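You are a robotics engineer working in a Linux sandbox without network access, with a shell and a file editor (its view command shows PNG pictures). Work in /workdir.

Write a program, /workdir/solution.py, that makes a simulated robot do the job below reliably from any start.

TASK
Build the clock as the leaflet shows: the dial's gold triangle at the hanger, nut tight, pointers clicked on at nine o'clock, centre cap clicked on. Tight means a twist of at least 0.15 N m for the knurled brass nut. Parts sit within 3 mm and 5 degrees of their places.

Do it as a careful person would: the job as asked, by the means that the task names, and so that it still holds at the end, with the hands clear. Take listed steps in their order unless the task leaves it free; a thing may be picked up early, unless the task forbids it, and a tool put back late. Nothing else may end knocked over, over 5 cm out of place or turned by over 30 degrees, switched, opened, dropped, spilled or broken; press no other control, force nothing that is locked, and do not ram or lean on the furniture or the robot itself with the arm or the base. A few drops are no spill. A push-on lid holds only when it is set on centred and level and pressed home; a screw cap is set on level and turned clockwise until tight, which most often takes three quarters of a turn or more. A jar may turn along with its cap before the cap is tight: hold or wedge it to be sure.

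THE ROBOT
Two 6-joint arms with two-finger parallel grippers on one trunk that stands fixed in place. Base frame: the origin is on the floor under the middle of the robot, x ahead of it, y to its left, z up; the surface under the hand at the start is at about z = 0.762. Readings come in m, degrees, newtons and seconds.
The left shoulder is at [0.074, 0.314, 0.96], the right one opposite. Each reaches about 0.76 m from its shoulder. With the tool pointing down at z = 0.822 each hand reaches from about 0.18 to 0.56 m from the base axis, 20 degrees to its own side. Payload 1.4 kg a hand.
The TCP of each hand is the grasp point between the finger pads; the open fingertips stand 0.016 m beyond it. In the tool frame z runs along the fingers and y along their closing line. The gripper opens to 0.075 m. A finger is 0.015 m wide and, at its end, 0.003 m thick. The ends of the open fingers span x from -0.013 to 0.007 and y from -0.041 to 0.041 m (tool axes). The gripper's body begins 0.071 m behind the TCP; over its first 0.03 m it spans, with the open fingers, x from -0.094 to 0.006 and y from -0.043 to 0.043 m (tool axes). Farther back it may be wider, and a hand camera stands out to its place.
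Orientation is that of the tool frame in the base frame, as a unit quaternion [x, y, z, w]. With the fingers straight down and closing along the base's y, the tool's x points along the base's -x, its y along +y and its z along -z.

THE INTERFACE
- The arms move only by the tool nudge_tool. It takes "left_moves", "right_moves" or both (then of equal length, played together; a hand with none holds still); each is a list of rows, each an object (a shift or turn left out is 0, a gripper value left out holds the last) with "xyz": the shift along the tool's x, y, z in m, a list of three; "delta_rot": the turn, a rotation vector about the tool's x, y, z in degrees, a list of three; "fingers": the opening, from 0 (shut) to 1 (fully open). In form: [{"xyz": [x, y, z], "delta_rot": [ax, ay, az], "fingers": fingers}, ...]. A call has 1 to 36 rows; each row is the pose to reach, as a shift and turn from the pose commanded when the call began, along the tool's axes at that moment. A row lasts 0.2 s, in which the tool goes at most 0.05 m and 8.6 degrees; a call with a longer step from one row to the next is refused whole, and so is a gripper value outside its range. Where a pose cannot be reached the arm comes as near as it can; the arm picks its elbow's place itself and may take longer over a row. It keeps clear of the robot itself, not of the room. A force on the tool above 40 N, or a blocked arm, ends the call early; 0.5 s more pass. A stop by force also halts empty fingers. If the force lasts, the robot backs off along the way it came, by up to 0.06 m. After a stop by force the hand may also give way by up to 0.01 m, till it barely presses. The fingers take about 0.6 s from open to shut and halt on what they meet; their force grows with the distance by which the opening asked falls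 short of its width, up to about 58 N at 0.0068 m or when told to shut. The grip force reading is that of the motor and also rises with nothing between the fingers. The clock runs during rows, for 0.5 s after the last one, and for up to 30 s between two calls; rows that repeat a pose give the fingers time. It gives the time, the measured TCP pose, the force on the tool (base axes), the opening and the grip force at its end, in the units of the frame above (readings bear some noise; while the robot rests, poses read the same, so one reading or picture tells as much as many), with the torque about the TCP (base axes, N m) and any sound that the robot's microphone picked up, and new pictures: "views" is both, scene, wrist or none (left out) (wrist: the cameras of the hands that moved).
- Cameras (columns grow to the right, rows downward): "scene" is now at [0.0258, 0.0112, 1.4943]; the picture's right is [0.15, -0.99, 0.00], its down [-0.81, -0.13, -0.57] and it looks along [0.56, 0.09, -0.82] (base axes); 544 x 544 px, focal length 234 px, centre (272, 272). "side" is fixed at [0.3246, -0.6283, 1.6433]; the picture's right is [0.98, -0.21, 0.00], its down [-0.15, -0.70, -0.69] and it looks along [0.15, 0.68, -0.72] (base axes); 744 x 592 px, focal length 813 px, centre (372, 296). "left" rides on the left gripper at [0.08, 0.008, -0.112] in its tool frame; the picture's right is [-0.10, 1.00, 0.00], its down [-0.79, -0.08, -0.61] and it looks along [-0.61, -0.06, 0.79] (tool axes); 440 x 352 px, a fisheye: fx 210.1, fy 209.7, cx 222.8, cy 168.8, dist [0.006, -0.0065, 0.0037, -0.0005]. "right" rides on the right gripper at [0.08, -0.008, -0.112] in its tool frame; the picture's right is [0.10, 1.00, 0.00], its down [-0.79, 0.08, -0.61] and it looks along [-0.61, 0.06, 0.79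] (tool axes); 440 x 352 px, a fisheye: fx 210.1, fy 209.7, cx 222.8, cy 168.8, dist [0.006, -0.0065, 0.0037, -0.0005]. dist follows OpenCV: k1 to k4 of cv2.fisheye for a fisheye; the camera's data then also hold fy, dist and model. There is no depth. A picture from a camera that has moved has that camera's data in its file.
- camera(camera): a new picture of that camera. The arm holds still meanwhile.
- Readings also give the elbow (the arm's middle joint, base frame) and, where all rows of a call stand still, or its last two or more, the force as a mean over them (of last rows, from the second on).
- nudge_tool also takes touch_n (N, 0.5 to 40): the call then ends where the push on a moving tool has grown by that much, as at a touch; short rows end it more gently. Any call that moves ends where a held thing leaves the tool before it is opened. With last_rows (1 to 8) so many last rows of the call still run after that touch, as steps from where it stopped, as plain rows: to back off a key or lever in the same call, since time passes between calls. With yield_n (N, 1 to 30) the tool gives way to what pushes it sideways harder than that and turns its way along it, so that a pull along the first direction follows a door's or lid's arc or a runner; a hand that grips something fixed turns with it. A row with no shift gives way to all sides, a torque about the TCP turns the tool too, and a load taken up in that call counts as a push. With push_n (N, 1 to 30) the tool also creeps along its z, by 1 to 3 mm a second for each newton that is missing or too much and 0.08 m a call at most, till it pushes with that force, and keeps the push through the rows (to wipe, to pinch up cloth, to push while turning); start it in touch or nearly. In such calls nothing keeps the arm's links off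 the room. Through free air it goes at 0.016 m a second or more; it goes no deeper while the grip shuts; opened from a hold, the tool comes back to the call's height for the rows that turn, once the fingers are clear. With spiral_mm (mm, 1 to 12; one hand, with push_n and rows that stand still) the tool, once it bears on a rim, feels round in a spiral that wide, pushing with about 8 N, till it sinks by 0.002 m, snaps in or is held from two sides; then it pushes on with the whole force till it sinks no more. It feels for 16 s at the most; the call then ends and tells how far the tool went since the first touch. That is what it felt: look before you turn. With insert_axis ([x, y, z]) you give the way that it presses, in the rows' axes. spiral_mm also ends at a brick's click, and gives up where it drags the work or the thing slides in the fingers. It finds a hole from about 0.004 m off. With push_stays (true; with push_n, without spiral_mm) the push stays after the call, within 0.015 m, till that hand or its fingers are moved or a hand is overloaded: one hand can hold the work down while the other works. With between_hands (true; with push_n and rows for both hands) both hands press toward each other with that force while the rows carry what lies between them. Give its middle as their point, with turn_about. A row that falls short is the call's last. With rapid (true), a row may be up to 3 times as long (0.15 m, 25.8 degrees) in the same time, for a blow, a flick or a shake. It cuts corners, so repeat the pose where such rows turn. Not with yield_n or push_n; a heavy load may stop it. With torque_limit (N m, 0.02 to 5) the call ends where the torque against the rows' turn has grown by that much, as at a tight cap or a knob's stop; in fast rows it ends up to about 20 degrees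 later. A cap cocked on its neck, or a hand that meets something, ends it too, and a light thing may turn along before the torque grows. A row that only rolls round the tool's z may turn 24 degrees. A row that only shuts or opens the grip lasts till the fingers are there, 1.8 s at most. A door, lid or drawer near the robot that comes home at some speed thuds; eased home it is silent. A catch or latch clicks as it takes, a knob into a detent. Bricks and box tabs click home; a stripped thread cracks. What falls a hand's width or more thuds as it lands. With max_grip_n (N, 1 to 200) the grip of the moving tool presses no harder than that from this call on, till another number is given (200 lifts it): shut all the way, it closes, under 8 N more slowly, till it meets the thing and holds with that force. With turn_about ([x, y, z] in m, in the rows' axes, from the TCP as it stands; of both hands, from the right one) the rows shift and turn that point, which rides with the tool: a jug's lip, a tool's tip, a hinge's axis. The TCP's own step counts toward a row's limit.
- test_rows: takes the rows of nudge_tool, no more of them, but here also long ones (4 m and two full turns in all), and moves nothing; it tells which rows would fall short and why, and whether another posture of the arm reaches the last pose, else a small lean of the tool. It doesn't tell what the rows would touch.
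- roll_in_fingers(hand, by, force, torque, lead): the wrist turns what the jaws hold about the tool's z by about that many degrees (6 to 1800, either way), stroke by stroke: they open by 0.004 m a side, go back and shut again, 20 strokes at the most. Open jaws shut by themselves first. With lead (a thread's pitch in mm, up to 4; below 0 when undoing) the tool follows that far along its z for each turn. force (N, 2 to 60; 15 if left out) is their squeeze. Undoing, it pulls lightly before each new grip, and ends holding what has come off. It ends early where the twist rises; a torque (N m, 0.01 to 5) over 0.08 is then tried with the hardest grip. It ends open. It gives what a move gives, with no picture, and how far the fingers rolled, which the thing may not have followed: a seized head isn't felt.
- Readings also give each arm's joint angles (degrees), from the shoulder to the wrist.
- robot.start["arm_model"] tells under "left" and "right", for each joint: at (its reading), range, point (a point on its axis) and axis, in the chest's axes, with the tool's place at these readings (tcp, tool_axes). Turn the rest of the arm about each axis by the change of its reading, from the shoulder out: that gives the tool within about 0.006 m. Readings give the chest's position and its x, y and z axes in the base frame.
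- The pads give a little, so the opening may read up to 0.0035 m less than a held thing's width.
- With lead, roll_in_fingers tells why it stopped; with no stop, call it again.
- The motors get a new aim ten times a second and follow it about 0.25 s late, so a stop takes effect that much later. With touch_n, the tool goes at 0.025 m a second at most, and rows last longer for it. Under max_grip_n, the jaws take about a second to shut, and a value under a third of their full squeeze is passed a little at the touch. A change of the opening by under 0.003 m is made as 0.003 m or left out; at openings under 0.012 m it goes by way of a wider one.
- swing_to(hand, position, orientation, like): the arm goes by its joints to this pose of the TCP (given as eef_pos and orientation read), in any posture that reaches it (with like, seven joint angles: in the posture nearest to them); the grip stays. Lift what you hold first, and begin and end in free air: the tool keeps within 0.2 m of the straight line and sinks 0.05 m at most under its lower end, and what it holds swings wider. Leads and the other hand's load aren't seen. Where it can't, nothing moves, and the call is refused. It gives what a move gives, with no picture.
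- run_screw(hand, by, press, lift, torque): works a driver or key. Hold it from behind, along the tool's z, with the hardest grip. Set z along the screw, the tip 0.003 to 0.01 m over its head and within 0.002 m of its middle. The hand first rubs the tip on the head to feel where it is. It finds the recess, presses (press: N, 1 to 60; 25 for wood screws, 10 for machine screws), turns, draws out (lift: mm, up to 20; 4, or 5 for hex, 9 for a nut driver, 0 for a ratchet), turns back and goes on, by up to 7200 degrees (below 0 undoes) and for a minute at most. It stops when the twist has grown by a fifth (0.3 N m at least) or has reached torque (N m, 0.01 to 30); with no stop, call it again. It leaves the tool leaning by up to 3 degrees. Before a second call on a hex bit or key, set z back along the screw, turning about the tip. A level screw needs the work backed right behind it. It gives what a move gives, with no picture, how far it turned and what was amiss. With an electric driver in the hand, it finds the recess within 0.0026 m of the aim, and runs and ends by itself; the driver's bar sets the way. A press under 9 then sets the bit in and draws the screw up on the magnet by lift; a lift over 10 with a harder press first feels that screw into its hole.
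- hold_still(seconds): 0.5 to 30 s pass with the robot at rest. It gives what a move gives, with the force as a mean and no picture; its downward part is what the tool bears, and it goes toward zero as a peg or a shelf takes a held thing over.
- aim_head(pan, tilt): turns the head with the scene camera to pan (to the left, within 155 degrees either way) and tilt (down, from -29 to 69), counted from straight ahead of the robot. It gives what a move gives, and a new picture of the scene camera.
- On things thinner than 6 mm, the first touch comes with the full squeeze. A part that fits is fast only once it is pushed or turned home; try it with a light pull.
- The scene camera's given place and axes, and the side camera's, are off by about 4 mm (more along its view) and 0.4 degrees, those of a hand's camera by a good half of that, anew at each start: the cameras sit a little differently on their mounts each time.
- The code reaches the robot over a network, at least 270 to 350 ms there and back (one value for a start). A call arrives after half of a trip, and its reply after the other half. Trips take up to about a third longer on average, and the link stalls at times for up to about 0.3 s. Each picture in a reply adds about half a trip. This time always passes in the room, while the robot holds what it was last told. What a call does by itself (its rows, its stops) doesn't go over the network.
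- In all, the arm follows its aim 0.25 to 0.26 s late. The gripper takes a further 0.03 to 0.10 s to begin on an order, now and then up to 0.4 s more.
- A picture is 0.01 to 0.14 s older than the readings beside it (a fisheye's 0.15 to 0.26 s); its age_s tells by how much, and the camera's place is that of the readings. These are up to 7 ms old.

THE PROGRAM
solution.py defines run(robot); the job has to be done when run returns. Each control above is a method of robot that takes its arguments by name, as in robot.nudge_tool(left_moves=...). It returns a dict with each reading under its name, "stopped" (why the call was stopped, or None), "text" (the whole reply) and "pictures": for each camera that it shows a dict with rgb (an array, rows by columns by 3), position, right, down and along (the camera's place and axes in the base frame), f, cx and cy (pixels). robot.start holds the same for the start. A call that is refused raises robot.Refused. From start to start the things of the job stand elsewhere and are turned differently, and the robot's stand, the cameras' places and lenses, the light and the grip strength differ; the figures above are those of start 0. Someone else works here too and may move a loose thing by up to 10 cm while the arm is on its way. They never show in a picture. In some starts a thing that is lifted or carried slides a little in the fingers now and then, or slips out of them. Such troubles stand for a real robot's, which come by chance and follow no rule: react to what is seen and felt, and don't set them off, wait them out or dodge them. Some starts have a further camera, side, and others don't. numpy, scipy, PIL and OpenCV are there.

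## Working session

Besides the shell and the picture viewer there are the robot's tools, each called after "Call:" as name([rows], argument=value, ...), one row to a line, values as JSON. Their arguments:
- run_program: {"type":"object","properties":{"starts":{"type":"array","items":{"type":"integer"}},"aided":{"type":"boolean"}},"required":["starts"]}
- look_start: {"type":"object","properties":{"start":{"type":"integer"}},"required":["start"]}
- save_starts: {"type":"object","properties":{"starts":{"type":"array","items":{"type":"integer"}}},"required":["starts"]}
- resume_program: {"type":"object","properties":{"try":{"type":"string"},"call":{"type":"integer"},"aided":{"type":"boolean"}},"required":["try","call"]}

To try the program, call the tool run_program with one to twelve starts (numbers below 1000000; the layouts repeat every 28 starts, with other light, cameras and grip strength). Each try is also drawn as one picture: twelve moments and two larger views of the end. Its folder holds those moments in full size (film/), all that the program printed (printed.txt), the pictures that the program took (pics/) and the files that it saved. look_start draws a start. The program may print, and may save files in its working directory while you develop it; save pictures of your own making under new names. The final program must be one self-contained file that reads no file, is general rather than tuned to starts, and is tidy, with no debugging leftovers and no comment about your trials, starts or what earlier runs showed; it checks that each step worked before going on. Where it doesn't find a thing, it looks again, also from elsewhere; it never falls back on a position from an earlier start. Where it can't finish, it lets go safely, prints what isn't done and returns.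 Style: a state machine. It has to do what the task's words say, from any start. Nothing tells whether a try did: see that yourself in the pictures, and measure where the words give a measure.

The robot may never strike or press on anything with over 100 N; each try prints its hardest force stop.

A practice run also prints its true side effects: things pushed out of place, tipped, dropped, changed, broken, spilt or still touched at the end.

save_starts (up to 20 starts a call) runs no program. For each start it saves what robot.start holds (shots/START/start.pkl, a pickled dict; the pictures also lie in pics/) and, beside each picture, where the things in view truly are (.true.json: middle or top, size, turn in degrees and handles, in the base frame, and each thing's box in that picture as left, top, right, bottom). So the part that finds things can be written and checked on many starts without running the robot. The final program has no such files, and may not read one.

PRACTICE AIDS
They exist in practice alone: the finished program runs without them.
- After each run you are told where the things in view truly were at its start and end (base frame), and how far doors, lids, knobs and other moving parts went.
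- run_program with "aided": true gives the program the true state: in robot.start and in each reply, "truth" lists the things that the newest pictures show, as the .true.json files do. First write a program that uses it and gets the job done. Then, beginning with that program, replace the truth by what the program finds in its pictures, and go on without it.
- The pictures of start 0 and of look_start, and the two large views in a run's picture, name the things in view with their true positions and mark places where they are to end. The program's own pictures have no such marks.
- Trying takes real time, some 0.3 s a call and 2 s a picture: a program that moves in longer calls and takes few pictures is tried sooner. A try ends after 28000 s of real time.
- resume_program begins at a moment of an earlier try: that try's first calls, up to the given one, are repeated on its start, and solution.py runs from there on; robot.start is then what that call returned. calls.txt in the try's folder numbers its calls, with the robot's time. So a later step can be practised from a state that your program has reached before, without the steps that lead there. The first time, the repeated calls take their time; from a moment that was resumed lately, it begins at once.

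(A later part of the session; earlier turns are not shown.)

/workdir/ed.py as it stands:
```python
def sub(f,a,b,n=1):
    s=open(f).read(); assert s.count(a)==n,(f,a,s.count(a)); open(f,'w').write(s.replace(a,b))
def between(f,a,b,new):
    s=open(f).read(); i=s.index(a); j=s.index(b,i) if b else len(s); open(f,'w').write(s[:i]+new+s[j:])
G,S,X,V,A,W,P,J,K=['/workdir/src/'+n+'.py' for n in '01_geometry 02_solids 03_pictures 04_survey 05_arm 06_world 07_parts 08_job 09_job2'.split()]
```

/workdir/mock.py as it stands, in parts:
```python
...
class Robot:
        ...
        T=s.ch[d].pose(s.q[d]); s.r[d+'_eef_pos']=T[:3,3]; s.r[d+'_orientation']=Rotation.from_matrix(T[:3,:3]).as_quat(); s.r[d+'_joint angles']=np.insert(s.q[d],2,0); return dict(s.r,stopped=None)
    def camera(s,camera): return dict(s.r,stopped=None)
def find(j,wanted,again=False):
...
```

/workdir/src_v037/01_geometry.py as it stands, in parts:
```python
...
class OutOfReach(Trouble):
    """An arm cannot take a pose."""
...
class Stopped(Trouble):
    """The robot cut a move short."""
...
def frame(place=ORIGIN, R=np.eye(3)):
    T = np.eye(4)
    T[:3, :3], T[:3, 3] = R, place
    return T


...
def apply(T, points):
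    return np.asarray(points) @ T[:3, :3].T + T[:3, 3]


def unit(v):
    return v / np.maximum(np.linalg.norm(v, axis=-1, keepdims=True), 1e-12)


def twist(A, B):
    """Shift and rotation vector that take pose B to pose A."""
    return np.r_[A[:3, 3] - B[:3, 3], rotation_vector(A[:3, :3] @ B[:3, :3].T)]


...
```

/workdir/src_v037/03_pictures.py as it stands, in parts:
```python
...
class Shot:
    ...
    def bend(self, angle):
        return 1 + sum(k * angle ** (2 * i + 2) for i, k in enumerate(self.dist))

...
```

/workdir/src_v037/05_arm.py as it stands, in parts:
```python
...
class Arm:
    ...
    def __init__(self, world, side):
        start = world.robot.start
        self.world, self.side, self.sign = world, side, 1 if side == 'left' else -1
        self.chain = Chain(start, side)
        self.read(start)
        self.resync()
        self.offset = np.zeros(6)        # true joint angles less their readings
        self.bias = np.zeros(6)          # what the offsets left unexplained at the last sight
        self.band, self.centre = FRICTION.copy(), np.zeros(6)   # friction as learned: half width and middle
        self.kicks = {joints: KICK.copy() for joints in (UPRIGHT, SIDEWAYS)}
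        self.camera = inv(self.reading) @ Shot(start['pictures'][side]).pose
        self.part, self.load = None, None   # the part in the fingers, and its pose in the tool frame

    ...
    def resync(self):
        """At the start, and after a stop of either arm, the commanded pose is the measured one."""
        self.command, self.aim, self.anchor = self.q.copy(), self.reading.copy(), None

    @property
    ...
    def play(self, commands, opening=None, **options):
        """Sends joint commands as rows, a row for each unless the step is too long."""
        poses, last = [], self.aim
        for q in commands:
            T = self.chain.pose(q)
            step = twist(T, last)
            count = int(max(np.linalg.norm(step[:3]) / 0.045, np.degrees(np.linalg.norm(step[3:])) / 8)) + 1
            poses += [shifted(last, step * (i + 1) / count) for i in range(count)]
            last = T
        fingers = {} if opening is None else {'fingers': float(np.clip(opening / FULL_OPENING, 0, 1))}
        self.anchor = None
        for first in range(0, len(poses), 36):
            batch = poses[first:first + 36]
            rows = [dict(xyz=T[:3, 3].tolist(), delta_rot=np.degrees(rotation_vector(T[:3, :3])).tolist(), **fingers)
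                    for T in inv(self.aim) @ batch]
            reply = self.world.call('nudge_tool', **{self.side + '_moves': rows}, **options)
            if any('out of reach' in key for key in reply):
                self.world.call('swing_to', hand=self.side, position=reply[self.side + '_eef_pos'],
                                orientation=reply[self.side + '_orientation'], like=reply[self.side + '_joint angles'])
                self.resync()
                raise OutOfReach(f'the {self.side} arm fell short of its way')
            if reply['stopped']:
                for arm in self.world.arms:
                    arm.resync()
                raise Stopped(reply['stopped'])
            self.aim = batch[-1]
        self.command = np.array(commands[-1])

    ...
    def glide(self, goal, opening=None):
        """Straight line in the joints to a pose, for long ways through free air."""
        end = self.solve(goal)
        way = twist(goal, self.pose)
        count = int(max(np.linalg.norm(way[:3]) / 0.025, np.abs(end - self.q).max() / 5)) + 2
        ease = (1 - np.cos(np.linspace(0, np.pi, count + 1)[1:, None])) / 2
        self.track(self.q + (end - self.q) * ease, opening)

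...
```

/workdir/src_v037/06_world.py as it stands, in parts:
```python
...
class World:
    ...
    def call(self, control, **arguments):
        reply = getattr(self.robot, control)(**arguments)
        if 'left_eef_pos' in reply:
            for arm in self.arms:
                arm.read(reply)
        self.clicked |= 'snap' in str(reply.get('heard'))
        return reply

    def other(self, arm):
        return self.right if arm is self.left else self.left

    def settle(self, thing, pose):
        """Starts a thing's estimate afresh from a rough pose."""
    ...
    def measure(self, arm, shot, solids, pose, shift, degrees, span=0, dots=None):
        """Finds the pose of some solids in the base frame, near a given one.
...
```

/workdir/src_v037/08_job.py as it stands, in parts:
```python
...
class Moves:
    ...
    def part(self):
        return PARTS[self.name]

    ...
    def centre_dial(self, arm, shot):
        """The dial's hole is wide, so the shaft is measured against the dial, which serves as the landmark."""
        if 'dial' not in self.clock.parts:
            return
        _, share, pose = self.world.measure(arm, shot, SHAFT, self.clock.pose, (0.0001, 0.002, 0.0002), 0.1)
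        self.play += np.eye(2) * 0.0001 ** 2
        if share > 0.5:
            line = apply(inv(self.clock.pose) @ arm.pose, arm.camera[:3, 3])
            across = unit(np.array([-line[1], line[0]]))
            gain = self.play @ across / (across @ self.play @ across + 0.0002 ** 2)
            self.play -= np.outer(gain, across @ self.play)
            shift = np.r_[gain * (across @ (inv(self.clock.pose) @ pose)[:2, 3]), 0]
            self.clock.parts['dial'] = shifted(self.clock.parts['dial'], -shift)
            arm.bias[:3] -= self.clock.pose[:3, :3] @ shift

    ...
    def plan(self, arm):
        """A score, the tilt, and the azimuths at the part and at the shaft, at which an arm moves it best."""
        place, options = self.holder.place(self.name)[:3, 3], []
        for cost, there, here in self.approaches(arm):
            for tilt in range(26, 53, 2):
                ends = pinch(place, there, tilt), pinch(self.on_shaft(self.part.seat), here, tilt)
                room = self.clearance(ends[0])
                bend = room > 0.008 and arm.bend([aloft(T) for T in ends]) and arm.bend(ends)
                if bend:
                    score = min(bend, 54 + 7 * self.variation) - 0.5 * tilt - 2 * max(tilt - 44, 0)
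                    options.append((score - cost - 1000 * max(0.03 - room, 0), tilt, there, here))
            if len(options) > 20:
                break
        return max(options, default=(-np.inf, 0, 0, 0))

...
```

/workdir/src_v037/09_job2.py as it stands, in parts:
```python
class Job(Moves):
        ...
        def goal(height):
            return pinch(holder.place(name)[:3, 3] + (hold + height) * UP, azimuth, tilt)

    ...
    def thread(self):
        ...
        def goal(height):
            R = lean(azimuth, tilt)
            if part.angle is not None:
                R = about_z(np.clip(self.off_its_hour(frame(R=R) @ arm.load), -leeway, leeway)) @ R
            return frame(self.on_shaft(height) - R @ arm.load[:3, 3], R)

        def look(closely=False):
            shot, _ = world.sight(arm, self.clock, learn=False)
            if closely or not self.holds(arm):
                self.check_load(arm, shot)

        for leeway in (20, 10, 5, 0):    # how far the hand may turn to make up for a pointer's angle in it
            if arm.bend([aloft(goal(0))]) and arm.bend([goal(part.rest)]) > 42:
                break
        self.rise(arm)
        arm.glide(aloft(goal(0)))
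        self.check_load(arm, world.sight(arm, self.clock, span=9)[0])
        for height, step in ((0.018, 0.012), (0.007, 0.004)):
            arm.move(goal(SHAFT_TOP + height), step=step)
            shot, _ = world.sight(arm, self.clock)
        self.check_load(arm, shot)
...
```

```bash
cd /workdir; cat > e_tmp.py <<'EOF'
from ed import *
sub(A,'''        """At the start, and after a stop of either arm, the commanded pose is the measured one."""
        self.command, self.aim, self.anchor = self.q.copy(), self.reading.copy(), None
''','''        """At the start, and after a stop of either arm, the commanded pose is about the measured one."""
        self.command, self.aim, self.anchor, self.adrift = self.q.copy(), self.reading.copy(), None, True

    def fix_aim(self):
        """Commands the present aim outright: rows count from the commanded pose and would carry its error along."""
        with suppress(self.world.robot.Refused):
            self.adrift = False
            self.world.call('swing_to', hand=self.side, position=self.aim[:3, 3].tolist(),
                            orientation=Rotation.from_matrix(self.aim[:3, :3]).as_quat().tolist(),
                            like=np.insert(self.command, 2, 0).tolist())
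''')
sub(A,'''                self.world.call('swing_to', hand=self.side, position=reply[self.side + '_eef_pos'],
                                orientation=reply[self.side + '_orientation'], like=reply[self.side + '_joint angles'])
                self.resync()
                raise OutOfReach(f'the {self.side} arm fell short of its way')
            if reply['stopped']:
                for arm in self.world.arms:
                    arm.resync()
                raise Stopped(reply['stopped'])
''','''                self.resync()
                self.fix_aim()
                raise OutOfReach(f'the {self.side} arm fell short of its way')
''')
sub(A,'''        """Straight line in the joints to a pose, for long ways through free air."""
''','''        """Straight line in the joints to a pose, for long ways through free air."""
        if self.adrift:
            self.fix_aim()
''')
sub(W,'''        self.clicked |= 'snap' in str(reply.get('heard'))
        return reply
''','''        self.clicked |= 'snap' in str(reply.get('heard'))
        if reply.get('stopped'):
            for arm in self.arms:
                arm.resync()
            raise Stopped(reply['stopped'])
        return reply
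''')
sub(J,'''        if 'dial' not in self.clock.parts:
            return
        _, share, pose = self.world.measure(arm, shot, SHAFT, self.clock.pose, (0.0001, 0.002, 0.0002), 0.1)
        self.play += np.eye(2) * 0.0001 ** 2
        if share > 0.5:
            line = apply(inv(self.clock.pose) @ arm.pose, arm.camera[:3, 3])
            across = unit(np.array([-line[1], line[0]]))
            gain = self.play @ across / (across @ self.play @ across + 0.0002 ** 2)
            self.play -= np.outer(gain, across @ self.play)
            shift = np.r_[gain * (across @ (inv(self.clock.pose) @ pose)[:2, 3]), 0]
''','''        if 'dial' not in self.clock.parts or 'hour pointer' in self.clock.parts:
            return
        _, share, pose = self.world.measure(arm, shot, SHAFT, self.clock.pose, (0.0001, 0.002, 0.0002), 0.1)
        self.play += np.eye(2) * 0.0001 ** 2
        line = apply(inv(self.clock.pose) @ arm.pose, arm.camera[:3, 3])
        across = unit(np.array([-line[1], line[0]]))
        miss, spread = across @ (inv(self.clock.pose) @ pose)[:2, 3], across @ self.play @ across + 0.0002 ** 2
        if share > 0.5 and abs(miss) < 0.0006 + 2.5 * np.sqrt(spread):
            gain = self.play @ across / spread
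            self.play -= np.outer(gain, across @ self.play)
            shift = np.r_[gain * miss, 0]
''')
EOF
python3 e_tmp.py
for s in 100 101 102 104 105 106 107 108 110 111; do echo "--- $s"; awk '/^== thread_cap/{p=1} /^== (press|release|recover)_cap/{p=0} p' runs/037_start$s/log.txt | grep -E "sink|lowered|measure .* cap|T .*cap" | cut -c1-170 | head -24; done
```

```text
--- 100
   measure 887 cap 1.00 n22 d [-0.  -0.1  0.2 -2.9 -4.2 -0.2] at [ 0.3 -3.3 79.6] hd 7.6 sl 11.1 k 1
      T s centre cap [531. 107. 902.] yaw -83.0 tilt 0 [0.897, 0.907]
   measure 891 cap 1.00 n22 d [ 0.   0.   0.3 -0.1 -0.1 -0.1] at [-0.6 -2.5 49.5] hd 7.6 sl 11.1 k 1
      T s centre cap [530. 107. 872.] yaw -83.0 tilt 0 [0.866, 0.877]
   sink aim [0. 0.] end [ 0.2  0.1 39.6] touches 3
      T s centre cap [531. 110. 862.] yaw -83.0 tilt 1 [0.856, 0.867]
   lowered cap 10 [ 0.2 -0.  39.6] hd 7.7 q [22.  36.5 83.1 29.4 90.2  1.4] left open 11.5
--- 101
   measure 872 cap 0.71 n21 d [-0.1  0.1 -0.2  0.6 -1.3 -0.1] at [ 0.1  1.5 76.8] hd 11.0 sl 6.1 k 4
      T s centre cap [530.  62. 900.] yaw -81.0 tilt 0 [0.895, 0.905]
   measure 876 cap 0.36 n14 d [-0.2  0.2 -0.2  0.2 -0.5  0.2] at [ 0.5  2.  49. ] hd 11.5 sl 6.7 k 4
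      T s centre cap [531.  62. 872.] yaw -81.0 tilt 0 [0.867, 0.878]
   sink aim [0. 0.] end [ 0.1  0.2 38.5] touches 0
      T s centre cap [530.  60. 862.] yaw -80.0 tilt 1 [0.857, 0.867]
   lowered cap 11 [-0.   0.2 38.5] hd 11.3 q [37.  52.2 56.7 34.1 87.5 -1.1] right open 11.5
--- 102
   measure 960 cap 0.80 n20 d [ 0.  -0.  -0.   1.  -2.5 -0.1] at [-0.1  0.6 77.9] hd 18.3 sl 6.7 k 1
      T s centre cap [530.  61. 901.] yaw -73.0 tilt 1 [0.896, 0.906]
   measure 964 cap 0.94 n16 d [ 0.2 -0.3  0.5  1.2 -2.1  0.2] at [-1.   1.  47.4] hd 18.7 sl 9.1 k 1
      T s centre cap [529.  62. 870.] yaw -73.0 tilt 0 [0.865, 0.876]
   sink aim [0. 0.] end [ 0.3 -0.1 38.9] touches 0
      T s centre cap [530.  61. 862.] yaw -73.0 tilt 1 [0.856, 0.867]
   lowered cap 10 [ 0.3  0.2 38.9] hd 18.6 q [37.6 54.8 52.2 38.  90.8  0.1] right open 11.2
--- 104
   measure 1193 cap 0.90 n20 d [-0.3  0.3  0.3  1.3 -2.2  0.1] at [-0.2 -1.2 76.5] hd 13.9 sl 7.1 k 1
      T s centre cap [530.   9. 899.] yaw -76.0 tilt 0 [0.894, 0.905]
   measure 1197 cap 0.94 n17 d [ 0.  -0.   0.5 -0.1 -0.4  0. ] at [-0.9 -0.5 48.3] hd 14.6 sl 7.1 k 1
      T s centre cap [529.  10. 871.] yaw -76.0 tilt 0 [0.865, 0.876]
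   sink aim [0. 0.] end [-0.1  0.  42.8] touches 4
      T s centre cap [531.  10. 865.] yaw -76.0 tilt 1 [0.86, 0.871]
   measure 1228 cap 1.00 n16 d [-0.2  0.3  0.3  0.9 -0.8 -0. ] at [-0.5  0.1 45. ] hd 14.6 sl 7.9 k 1
      T s centre cap [530.  10. 867.] yaw -76.0 tilt 1 [0.862, 0.872]
   sink aim [0.8 0. ] end [ 0.8  0.3 42.5] touches 3
      T s centre cap [531.  11. 865.] yaw -76.0 tilt 1 [0.859, 0.87]
   measure 1283 cap 0.94 n18 d [ 0.1 -0.1 -0.2 -0.5  0.   0.2] at [-0.3 -0.1 47.8] hd 14.9 sl 7.8 k 1
      T s centre cap [530.  10. 870.] yaw -77.0 tilt 1 [0.865, 0.875]
   sink aim [-1.  0.] end [-0.6 -0.1 42.4] touches 3
      T s centre cap [530.  10. 865.] yaw -77.0 tilt 1 [0.859, 0.87]
   measure 1300 cap 0.87 n15 d [-0.1  0.1  0.1 -0.3  0.3  0. ] at [-0.1 -0.1 44.9] hd 14.9 sl 7.1 k 1
      T s centre cap [531.  10. 867.] yaw -77.0 tilt 1 [0.862, 0.873]
   sink aim [-1.6  0.2] end [-1.1  0.4 42.5] touches 3
      T s centre cap [530.   9. 865.] yaw -77.0 tilt 1 [0.859, 0.87]
   measure 1363 cap 1.00 n16 d [ 0.  -0.   0.  -0.3 -0.5  0. ] at [-0.7 -0.1 46.4] hd 15.0 sl 7.1 k 1
      T s centre cap [530.  10. 869.] yaw -77.0 tilt 1 [0.863, 0.874]
   sink aim [ 0.6 -0.6] end [ 0.7 -0.4 42.9] touches 3
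      T s centre cap [532.  10. 865.] yaw -78.0 tilt 1 [0.86, 0.87]
   measure 1396 cap 0.94 n16 d [ 0.1 -0.1  0.  -0.4 -0.3 -0.1] at [ 1.9  0.5 45.9] hd 14.9 sl 7.4 k 1
      T s centre cap [533.  10. 868.] yaw -78.0 tilt 1 [0.863, 0.873]
--- 105
   measure 958 cap 0.60 n20 d [ 0.2  0.4 -0.5  0.2 -0.4  0. ] at [-4.7 -4.1 76. ] hd 11.4 sl 6.0 k 4
      T s centre cap [525.  56. 899.] yaw -79.0 tilt 0 [0.894, 0.905]
   measure 962 cap 0.42 n19 d [-0.4 -0.7  1.2  0.8 -1.1  0. ] at [-0.2 -2.5 49.8] hd 11.9 sl 7.2 k 4
      T s centre cap [530.  58. 872.] yaw -79.0 tilt 0 [0.867, 0.877]
   sink aim [0. 0.] end [ 0.1 -0.2 42.2] touches 3
      T s centre cap [531.  60. 864.] yaw -78.0 tilt 0 [0.859, 0.87]
   measure 983 cap 0.94 n18 d [ 0.3  0.6 -0.3 -1.4 -0.5 -0.4] at [ 0.5  0.2 44.5] hd 11.9 sl 7.4 k 1
      T s centre cap [531.  60. 867.] yaw -79.0 tilt 0 [0.862, 0.872]
   sink aim [1. 0.] end [ 0.6 -0.1 42. ] touches 3
      T s centre cap [531.  59. 864.] yaw -79.0 tilt 1 [0.859, 0.87]
   measure 1014 cap 0.94 n17 d [-0.2 -0.4 -0.1 -0.8 -0.1 -0.3] at [ 0.6 -1.  45.5] hd 11.8 sl 8.0 k 1
      T s centre cap [531.  59. 868.] yaw -79.0 tilt 0 [0.863, 0.873]
   sink aim [-1.  0.] end [-0.2 -0.1 39.2] touches 3
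      T s centre cap [530.  60. 862.] yaw -79.0 tilt 1 [0.856, 0.867]
   lowered cap 38 [-0.2 -0.  39.2] hd 11.9 q [27.4 33.5 88.8 17.8 88.3 -2.2] left open 11.8
--- 106
   measure 1224 cap 0.78 n18 d [-0.   0.  -0.  -0.8 -1.4 -0.1] at [-0.1  0.2 79.2] hd 33.8 sl 2.6 k 4
      T s centre cap [530.  60. 903.] yaw -56.0 tilt 0 [0.897, 0.908]
   measure 1228 cap 0.94 n17 d [-0.1 -0.1  0.7 -1.6 -1.1 -0.3] at [ 0.9 -0.1 49.8] hd 33.1 sl 4.4 k 1
      T s centre cap [531.  60. 873.] yaw -57.0 tilt 0 [0.867, 0.878]
   sink aim [0. 0.] end [ 0.3 -0.1 42.3] touches 3
      T s centre cap [529.  59. 865.] yaw -57.0 tilt 1 [0.86, 0.871]
   measure 1257 cap 0.92 n13 d [ 0.1  0.1  0.4  1.1 -0.4  0. ] at [ 0.4 -0.1 43.9] hd 32.8 sl 3.3 k 1
      T s centre cap [529.  59. 867.] yaw -57.0 tilt 1 [0.861, 0.872]
   sink aim [-1.  0.] end [-0.4  0.2 42.7] touches 3
      T s centre cap [528.  59. 865.] yaw -56.0 tilt 1 [0.86, 0.871]
   measure 1280 cap 0.93 n14 d [ 0.1  0.1 -0.1  0.4  0.3 -0.1] at [-0.8  0.9 44.3] hd 32.6 sl 2.5 k 1
      T s centre cap [528.  59. 867.] yaw -56.0 tilt 1 [0.862, 0.872]
   sink aim [1.2 0.2] end [ 1.8  0.3 42.5] touches 3
      T s centre cap [530.  58. 865.] yaw -56.0 tilt 1 [0.86, 0.871]
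   measure 1303 cap 1.00 n15 d [-0.  -0.   0.  -0.3 -1.8 -0.2] at [ 2.2 -0.8 46.1] hd 32.4 sl 5.0 k 1
      T s centre cap [531.  58. 869.] yaw -56.0 tilt 0 [0.864, 0.874]
   sink aim [-1.4 -0.2] end [-1.2  0.1 42.5] touches 3
      T s centre cap [528.  59. 865.] yaw -56.0 tilt 1 [0.86, 0.871]
   measure 1332 cap 0.83 n10 d [-0.  -0.   0.2  0.3 -0.6  0.2] at [-0.5  0.3 45.3] hd 32.4 sl 4.4 k 1
      T s centre cap [528.  59. 868.] yaw -56.0 tilt 1 [0.863, 0.873]
   sink aim [ 1.2 -0.4] end [ 2.2 -0.5 43.2] touches 3
      T s centre cap [531.  57. 866.] yaw -56.0 tilt 0 [0.861, 0.871]
   measure 1347 cap 1.00 n13 d [-0.  -0.1  0.   0.5  0.1 -0.1] at [-0.7 -0.3 44.6] hd 32.3 sl 4.1 k 1
      T s centre cap [528.  58. 867.] yaw -56.0 tilt 1 [0.862, 0.873]
--- 107
   measure 938 cap 0.89 n18 d [-0.   0.   0.9  2.6 -3.6  0.2] at [ 0.8 -3.5 74.2] hd 29.9 sl 4.9 k 4
      T s centre cap [531.  57. 897.] yaw -61.0 tilt 0 [0.892, 0.902]
   measure 942 cap 0.56 n18 d [ 0.  -0.   0.1 -0.4 -0.4 -0. ] at [ 1.5 -1.  50. ] hd 30.3 sl 6.0 k 4
      T s centre cap [532.  60. 873.] yaw -61.0 tilt 0 [0.867, 0.878]
   sink aim [0. 0.] end [ 0.2 -0.1 39.1] touches 0
      T s centre cap [531.  61. 862.] yaw -61.0 tilt 1 [0.856, 0.867]
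   lowered cap 22 [ 0.2  0.  39.1] hd 30.4 q [38.  53.7 54.  35.7 90.4 -1.2] right open 11.7
--- 108
   measure 1187 cap 0.50 n16 d [-0.4  0.6  2.8 -2.   1.6 -0.3] at [ 1.6 -2.6 78.6] hd 25.2 sl 1.5 k 4
      T s centre cap [531.   7. 900.] yaw -66.0 tilt 1 [0.895, 0.906]
   measure 1191 cap 0.63 n19 d [ 0.3 -0.4 -1.5  1.3 -0.8 -0.1] at [ 0.2 -2.  44.7] hd 25.5 sl 0.3 k 4
      T s centre cap [530.   8. 868.] yaw -65.0 tilt 1 [0.862, 0.873]
   sink aim [0. 0.] end [ 0.6  0.1 39.2] touches 0
      T s centre cap [530.  10. 862.] yaw -66.0 tilt 0 [0.857, 0.868]
   lowered cap 11 [ 0.4  0.5 39.2] hd 25.8 q [35.  49.9 57.3 40.5 91.8  1.8] right open 11.7
--- 110
   measure 890 cap 0.67 n21 d [-0.1  0.1  0.1  0.4  1.4  0.1] at [ 1.6 -2.7 79.7] hd 16.9 sl 2.0 k 4
      T s centre cap [532.  58. 903.] yaw -74.0 tilt 0 [0.898, 0.908]
   measure 894 cap 0.60 n20 d [ 0.1 -0.2  0.6  2.2 -1.3 -0. ] at [ 1.7 -2.1 51.6] hd 17.1 sl 3.8 k 4
      T s centre cap [532.  59. 874.] yaw -74.0 tilt 0 [0.869, 0.88]
   sink aim [0. 0.] end [ 0.  -0.2 39.2] touches 3
      T s centre cap [531.  61. 862.] yaw -74.0 tilt 1 [0.857, 0.867]
   lowered cap 18 [ 0.2 -0.1 39.2] hd 17.4 q [37.8 53.1 55.3 35.1 90.  -0.1] right open 11.3
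--- 111
   measure 891 cap 0.71 n21 d [-0.   0.1  0.   0.9 -0.7  0.1] at [ 0.3 -3.  78.4] hd 33.9 sl 2.2 k 4
      T s centre cap [531.  58. 902.] yaw -57.0 tilt 0 [0.896, 0.907]
   measure 895 cap 0.61 n18 d [ 0.  -0.1 -0.1  1.1  1.7 -0.1] at [ 0.1 -1.2 47.8] hd 34.6 sl 2.2 k 4
      T s centre cap [531.  60. 871.] yaw -56.0 tilt 0 [0.866, 0.877]
   sink aim [0. 0.] end [ 0.4 -0.1 40.9] touches 3
      T s centre cap [531.  61. 864.] yaw -56.0 tilt 0 [0.859, 0.87]
   measure 922 cap 0.63 n19 d [-0.1  0.1  0.4 -1.1  0.2 -0. ] at [ 0.5  0.5 44.2] hd 34.7 sl 1.1 k 4
      T s centre cap [531.  61. 867.] yaw -56.0 tilt 0 [0.862, 0.873]
   sink aim [-0.8  0. ] end [-0.4  0.1 39. ] touches 0
      T s centre cap [530.  60. 862.] yaw -56.0 tilt 0 [0.857, 0.868]
   lowered cap 22 [-0.4 -0.2 39. ] hd 34.7 q [37.6 51.7 57.6 33.6 89.2  4.1] right open 11.8
```

```bash
cd /workdir; for s in 100 101 102 103 104 105 106 107 108 109 110 111; do echo "--- $s"; grep -E "lowered" runs/037_start$s/log.txt | awk '{print $2,$3,$4}' | tr '\n' ';' | cut -c1-200; echo; grep -E "lowered (hour|minute)" runs/037_start$s/log.txt | cut -c1-150; done; grep -E "plan|^==" runs/037_start106/log.txt | awk '/fetch_minute/{p=1} p' | head -12
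```

```text
--- 100
spacer 21 [-0.6;dial 16 [-0.1;washer 22 [-0.1;nut 17 [;hour pointer 20;minute pointer 13;cap 10 [;

   lowered hour pointer 20 [ 0.5 -0.2 22.7] hd 88.6 q [41.1 58.8 51.5 28.1 90.9 -1.9] right open 14.7
   lowered minute pointer 13 [-0.1 -0.1 30.8] hd -0.0 q [21.8 30.5 99.  10.3 89.   0.1] left open 13.8
--- 101
spacer 22 [-0.4;dial 15 [-0.6;washer 19 [;nut 24 [-0.1;hour pointer 30;minute pointer 14;cap 11 [-0.;

   lowered hour pointer 30 [-0.1  0.  22.7] hd 91.1 q [36.2 57.1 49.6 39.6 83.9 -6.3] right open 15.1
   lowered minute pointer 14 [-0.3 -0.1 30.9] hd 2.5 q [36.8 55.4 51.3 38.5 87.2 -0.9] right open 14.8
--- 102
spacer 26 [;dial 17 [-0.1;washer 19 [-0.4;nut 17 [-0.2;hour pointer 43;minute pointer 18;cap 10 [;

   lowered hour pointer 43 [-0.5 -0.2 23.7] hd 90.1 q [36.8 57.3 49.8 40.  86.3 -6.1] right open 14.7
   lowered minute pointer 18 [-0.1  0.2 30.4] hd 0.6 q [38.4 55.3 52.7 37.3 94.6  5.3] right open 14.1
--- 103
spacer 17 [-0.5;dial 22 [0.1;washer 20 [;nut 31 [;hour pointer 34;

   lowered hour pointer 34 [-0.4 -0.3 22.9] hd 89.4 q [40.5 58.8 49.1 31.9 86.6 -1.3] right open 14.8
--- 104
spacer 21 [-1.;dial 24 [;washer 20 [-0.6;nut 32 [-0.3;hour pointer 27;minute pointer 59;cap 198 [-0.3;

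   lowered hour pointer 27 [-0.1  0.2 23.7] hd 89.8 q [33.6 54.  53.4 43.7 85.8 -9.1] right open 15.0
   lowered minute pointer 59 [-2.2 -1.2 32.2] hd -2.8 q [35.9 51.7 56.3 42.3 99.2 14.8] right open 13.8
--- 105
spacer 20 [;dial 21 [-0.6;washer 23 [;nut 27 [;hour pointer 44;minute pointer 26;cap 38 [-0.2;

   lowered hour pointer 44 [-0.5 -0.4 22.8] hd 89.8 q [35.5 58.7 48.  41.4 83.7 -6. ] right open 14.9
   lowered minute pointer 26 [-0.3 -0.2 31.1] hd 0.9 q [37.  57.8 47.8 42.2 91.3  4.1] right open 14.4
--- 106
spacer 27 [-0.3;dial 16 [-0.6;washer 23 [-0.5;nut 32 [;hour pointer 20;minute pointer 116;cap 184 [;cap 169 [;cap 184 [;

   lowered hour pointer 20 [-0.1 -0.  22.4] hd 89.6 q [37.8 54.6 52.4 36.5 85.  -5.8] right open 14.9
   lowered minute pointer 116 [ 0.5  0.1 30.5] hd 13.3 q [38.4 56.3 47.  40.8 89.8  2.2] right open 13.8
--- 107
spacer 20 [-0.8;dial 13 [-0.8;washer 20 [;nut 24 [-0.2;hour pointer 19;minute pointer 21;cap 22 [;

   lowered hour pointer 19 [-0.   0.1 22.6] hd 90.0 q [36.9 55.  54.5 34.9 84.8 -8.9] right open 14.7
   lowered minute pointer 21 [ 0.3  0.  30.5] hd -0.0 q [38.  54.  54.6 35.2 91.4 -0.1] right open 14.4
--- 108
spacer 26 [-0.;dial 19 [-0.3;washer 25 [;nut 41 [-0.2;hour pointer 37;minute pointer 9;cap 11 [;

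   lowered hour pointer 37 [ 0.3 -0.  22.8] hd 90.4 q [34.4 57.3 45.6 49.4 86.6 -8.8] right open 14.9
   lowered minute pointer 9 [-0.2 -0.  30.5] hd 0.7 q [35.1 54.8 48.8 47.2 92.2  3.1] right open 14.3
--- 109
spacer 22 [-0.6;dial 17 [-0.2;washer 29 [;nut 21 [;hour pointer 21;

   lowered hour pointer 21 [ 0.6  0.4 23.2] hd 90.5 q [40.  57.3 54.6 26.  85.5 -6.7] right open 14.6
--- 110
spacer 26 [;dial 34 [-1.2;washer 11 [-0.4;nut 22 [;hour pointer 16;minute pointer 10;cap 18 [;

   lowered hour pointer 16 [ 0.1 -0.2 23.1] hd 90.8 q [36.8 57.2 49.5 40.  84.2 -8.9] right open 14.6
   lowered minute pointer 10 [ 0.1 -0.2 30.8] hd 0.2 q [38.  53.6 55.7 34.5 91.   1.1] right open 14.6
--- 111
spacer 21 [-0.5;dial 15 [-0.8;washer 21 [;nut 28 [;hour pointer 21;minute pointer 15;cap 22 [-0.4;

   lowered hour pointer 21 [-0.3  0.  22.7] hd 90.1 q [37.  55.1 53.8 36.2 86.  -0.9] right open 14.8
   lowered minute pointer 15 [ 0.   0.1 30.5] hd 1.1 q [37.6 54.9 52.4 37.7 89.6  4.4] right open 14.5
== fetch_minute call 886 pics 318 t 1396.0 real 2860
   plan left [  0.   52.  -34.2 -47.8]
   plan right [33.7 32.  47.5 33.9]
   plan right [33.4 32.  47.4 33.6]
== thread_minute call 912 pics 331 t 1434.0 real 2899
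== align_minute call 1151 pics 453 t 1693.0 real 3506
== release_minute call 1152 pics 454 t 1693.0 real 3509
== inspect_minute call 1155 pics 454 t 1699.8 real 3520
== fetch_minute call 1159 pics 455 t 1705.6 real 3525
   plan left [ 39.6  26.  -16.7 -29.8]
   plan right [36.4 32.  44.1 31. ]
   plan left [ 39.6  26.  -16.7 -29.8]
```

```bash
cd /workdir; cat > e_tmp.py <<'EOF'
from ed import *
sub(J,"min(bend, 54 + 7 * self.variation)","min(bend, 56 + 7 * self.variation)")
sub(K,"arm.bend([goal(part.rest)]) > 42:","arm.bend([goal(part.rest)]) > 46:")
sub('/workdir/mock.py',"    def camera(s,camera)","""    def swing_to(s,hand,position,orientation,like):
        T=frame(position,Rotation.from_quat(orientation).as_matrix()); assert np.abs(twist(T,s.aim[hand])).max()<1e-6 and len(like)==7; s.notes.append('sw'); return dict(s.r,stopped=None)
    def camera(s,camera)""")
EOF
python3 e_tmp.py; cat src/01_geometry.py src/02_solids.py; awk 'length>120{print FILENAME": "FNR": "length}' src/*.py
```

```text
"""Builds the poured clock: spacer, dial, washer, nut, hour pointer, minute pointer, cap.

The arms are soft and their readings are off by millimetres, so every fine move is
steered by the hand cameras: models of the things are fitted to the edges in each
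picture, and short pulses on the joints take out what error is left.

Lengths are in metres, angles in degrees, and poses are 4 x 4 matrices.
"""
from collections import Counter, namedtuple
from contextlib import suppress
from dataclasses import dataclass
from functools import lru_cache
from itertools import product

import cv2
import numpy as np
from scipy.ndimage import gaussian_filter1d
from scipy.spatial import ConvexHull
from scipy.spatial.transform import Rotation


class Trouble(Exception):
    """A step did not work out."""


class OutOfReach(Trouble):
    """An arm cannot take a pose."""


class NotSeen(Trouble):
    """A thing does not show where it was expected."""


class Stopped(Trouble):
    """The robot cut a move short."""


# ---------------------------------------------------------------- geometry

UP = np.array([0.0, 0.0, 1.0])
ORIGIN = np.zeros(3)


def rotation(vector):
    """Matrix of a rotation vector given in radians."""
    return cv2.Rodrigues(np.array(vector, float))[0]


def rotation_vector(R):
    return Rotation.from_matrix(R).as_rotvec()


def about_y(degrees):
    return rotation([0, np.radians(degrees), 0])


def about_z(degrees):
    return rotation([0, 0, np.radians(degrees)])


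def frame(place=ORIGIN, R=np.eye(3)):
    T = np.eye(4)
    T[:3, :3], T[:3, 3] = R, place
    return T


def inv(T):
    return frame(-T[:3, :3].T @ T[:3, 3], T[:3, :3].T)


def apply(T, points):
    return np.asarray(points) @ T[:3, :3].T + T[:3, 3]


def unit(v):
    return v / np.maximum(np.linalg.norm(v, axis=-1, keepdims=True), 1e-12)


def twist(A, B):
    """Shift and rotation vector that take pose B to pose A."""
    return np.r_[A[:3, 3] - B[:3, 3], rotation_vector(A[:3, :3] @ B[:3, :3].T)]


def shifted(T, step):
    """Pose T moved by a shift or by a twist."""
    R = rotation(step[3:]) @ T[:3, :3] if len(step) > 3 else T[:3, :3]
    return frame(T[:3, 3] + step[:3], R)


def turned(T, pivot, R):
    """Pose T turned by R about a point."""
    return frame(pivot - R @ pivot, R) @ T


def wrap(degrees):
    return (degrees + 180) % 360 - 180


def heading(T):
    return np.degrees(np.arctan2(T[1, 0], T[0, 0]))


def slant(T):
    """Angle between the z axes of T and of the frame it is given in."""
    return np.degrees(np.arccos(np.clip(T[2, 2], -1, 1)))


def toward(azimuth):
    return about_z(azimuth)[:, 0]


def lean(azimuth, tilt):
    """Tool orientation: fingers down, then tilted to point along the azimuth."""
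    return about_z(azimuth) @ about_y(-tilt) @ np.diag([-1.0, 1.0, -1.0])


# ---------------------------------------------------------------- shapes of the things

class Solid:
    """A convex body of one material."""

    def __init__(self, points, material):
        points = np.asarray(points, float)
        hull = ConvexHull(points)
        self.material = material
        self.middle = points.mean(0)
        self.size = np.linalg.norm(points - self.middle, axis=1).max()
        self.planes, face = np.unique(np.round(hull.equations, 7), axis=0, return_inverse=True)
        face = face.ravel()
        edges = np.array([(*np.delete(hull.simplices[i], k), face[i], face[j])
                          for i in range(len(face)) for k, j in enumerate(hull.neighbors[i])
                          if j > i and face[i] != face[j]])
        self.starts, self.ends, self.faces = points[edges[:, 0]], points[edges[:, 1]], edges[:, 2:]

    def outline(self, eye, step):
        """Points on the outline seen from eye, step radians apart, with their outward normals."""
        facing = self.planes[:, :3] @ eye + self.planes[:, 3] > 0
        rim = facing[self.faces[:, 0]] != facing[self.faces[:, 1]]
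        if not rim.any():
            return np.zeros((0, 3)), np.zeros((0, 3))
        a, b = self.starts[rim] - eye, self.ends[rim] - eye
        cross = np.cross(a, b)
        normals = unit(cross) * np.sign(np.sum(cross * (a + eye - self.middle), 1))[:, None]
        arcs = np.arctan2(np.linalg.norm(cross, axis=1), np.sum(a * b, 1))
        total = np.r_[0, np.cumsum(arcs)]
        along = np.arange(step / 2, total[-1], step)
        i = np.searchsorted(total, along) - 1
        share = (along - total[i]) / arcs[i]
        near = share * np.linalg.norm(a, axis=1)[i]
        share = near / (near + (1 - share) * np.linalg.norm(b, axis=1)[i])
        return eye + a[i] + (b[i] - a[i]) * share[:, None], normals[i]

    def hit(self, eye, rays):
        """Distance along each ray to the body, infinite for a miss."""
        distance = np.full(len(rays), np.inf)
        near = np.linalg.norm(np.cross(rays, self.middle - eye), axis=1) < self.size
        slope = rays[near] @ self.planes[:, :3].T
        with np.errstate(divide='ignore', invalid='ignore'):
            t = -(self.planes[:, :3] @ eye + self.planes[:, 3]) / slope
        enter, leave = np.where(slope < 0, t, 0).max(1), np.where(slope >= 0, t, np.inf).min(1)
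        distance[near] = np.where((enter < leave) & (enter > 0), enter, np.inf)
        return distance


def box(xs, ys, zs, material):
    return Solid([(x, y, z) for x in xs for y in ys for z in zs], material)


def lathe(profile, material, at=(0, 0), sides=32):
    """Body of revolution from a list of (radius, height)."""
    angles = np.arange(sides) * 2 * np.pi / sides
    grow = 2 / (1 + np.cos(np.pi / sides))
    return Solid([(at[0] + grow * r * np.cos(a), at[1] + grow * r * np.sin(a), z)
                  for r, z in profile for a in angles], material)


def disc(radius, bottom, top, material, at=(0, 0), sides=32):
    return lathe([(radius, bottom), (radius, top)], material, at, sides)


def rounded_block(half, radius, bottom, top, material):
    profile = [(radius, bottom), (radius, top - radius), (0.707 * radius, top - 0.293 * radius), (0, top)]
    return Solid([(sx * (half - radius + r * np.cos(a)), sy * (half - radius + r * np.sin(a)), z)
                  for sx in (1, -1) for sy in (1, -1) for a in np.radians([0, 45, 90])
                  for r, z in profile], material)


def pointer(length, widest_at, half_width):
    blade = [(x, side * y, z) for x, y in ((0.006, 0.00286), (widest_at, half_width), (length, 0.0002))
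             for side in (1, -1) for z in (0, 0.0024)]
    return [disc(0.008, 0, 0.0065, 'black'), Solid(blade, 'black')]


def board():
    return [box((-0.10, 0.10), (-0.12, 0.12), (-0.00005, 0), 'wood'),
            box((-0.09998, 0.09998), (-0.11998, 0.11998), (-0.0088, -0.00005), 'shaded wood')]


@lru_cache(None)
def gripper(opening):
    """Fingers (the first four bodies) and gripper body in the tool frame."""
    knuckle = [(0.006, 0, -0.0104), (0.006, 0.0075, -0.0104),
               (-0.0269, 0.0004, -0.0104), (-0.0269, 0.004, -0.0104)]
    tip = [(x, y, 0.016) for x in (0.006, -0.0063) for y in (0.00015, 0.00277)]
    root = [(0.009, 0.0208, -0.05), (0.009, 0.004, -0.05), (-0.05, 0.004, -0.05), (-0.05, 0.012, -0.05)]
    fingers = [Solid([(x, side * (opening / 2 + y), z) for x, y, z in knuckle + end], 'robot')
               for side in (1, -1) for end in (tip, root)]
    wide = opening / 2 + 0.032
    return fingers + [box((-0.094, 0.010), (-wide, wide), (-0.07, -0.048), 'robot'),
                      box((-0.094, 0.012), (-0.055, 0.055), (-0.13, -0.06), 'robot')]


CORNER = np.array([0.006, 0.0, 0.016])   # lowest edge of the fingertips of a tilted tool
HAND_POINTS = np.vstack([np.mgrid[-0.094:0.012:6j, -0.058:0.058:6j, -0.13:-0.048:5j].reshape(3, -1).T,
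                         np.mgrid[-0.02:0.006:2j, -0.025:0.025:3j, -0.03:0.016:3j].reshape(3, -1).T])
BENCH = box((0.25, 0.8), (-0.7, 0.7), (0.73, 0.74), 'table')

# The clock's frame: origin on top of the movement, z up the shaft, x toward the hanger.
MOVEMENT_TOP = 0.818
SHAFT_TOP = 0.042
BLOCK = box((-0.0422, 0.0422), (-0.0422, 0.0422), (-0.067, -0.007), 'wood')
MOVEMENT = rounded_block(0.0287, 0.0042, -0.007, 0.0002, 'black')
HANGER = box((0.028, 0.098), (-0.007, 0.007), (-0.005, -0.003), 'steel')
SHAFT = [lathe([(0.0039, 0), (0.0039, 0.0203), (0.0029, 0.0215)], 'brass', sides=20),
         disc(0.0029, 0.0215, 0.0295, 'white', sides=16),
         disc(0.0023, 0.0295, 0.0355, 'brass', sides=16),
         disc(0.0009, 0.0355, 0.042, 'steel', sides=12)]

# A board's frame: origin in the middle of its top.
BOARD_TOP = 0.7485
BOARD_HALF = (0.10, 0.12)
DIAL_STAND = disc(0.03, 0, 0.046, 'wood', at=(0.01, 0.04))

# A part's frame: origin in the middle of its foot, x toward its tip or its triangle.
DIAL_RADIUS, DIAL_THICKNESS = 0.075, 0.0056
DIAL_DOTS = np.array([apply(frame(R=about_z(30 * hour)), [0.0632, 0, DIAL_THICKNESS])
                      for hour in range(1, 12)])
DOME = [(0.0065 * np.cos(a), 0.0066 + 0.0034 * np.sin(a)) for a in np.radians([0, 25, 50, 75, 89])]
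SHAPES = {
    'spacer': [disc(0.016, 0, 0.004, 'black')],
    'dial': [disc(DIAL_RADIUS, 0, DIAL_THICKNESS, 'resin', sides=90)],
    'washer': [disc(0.011, 0, 0.002, 'brass')],
    'nut': [disc(0.0125, 0, 0.0075, 'brass')],
    'hour pointer': pointer(0.0437, 0.0267, 0.00675),
    'minute pointer': pointer(0.0625, 0.0397, 0.00486),
    'cap': [lathe([(0.0065, 0)] + DOME, 'brass', sides=24)],
}

src/08_job.py: 230: 122
```

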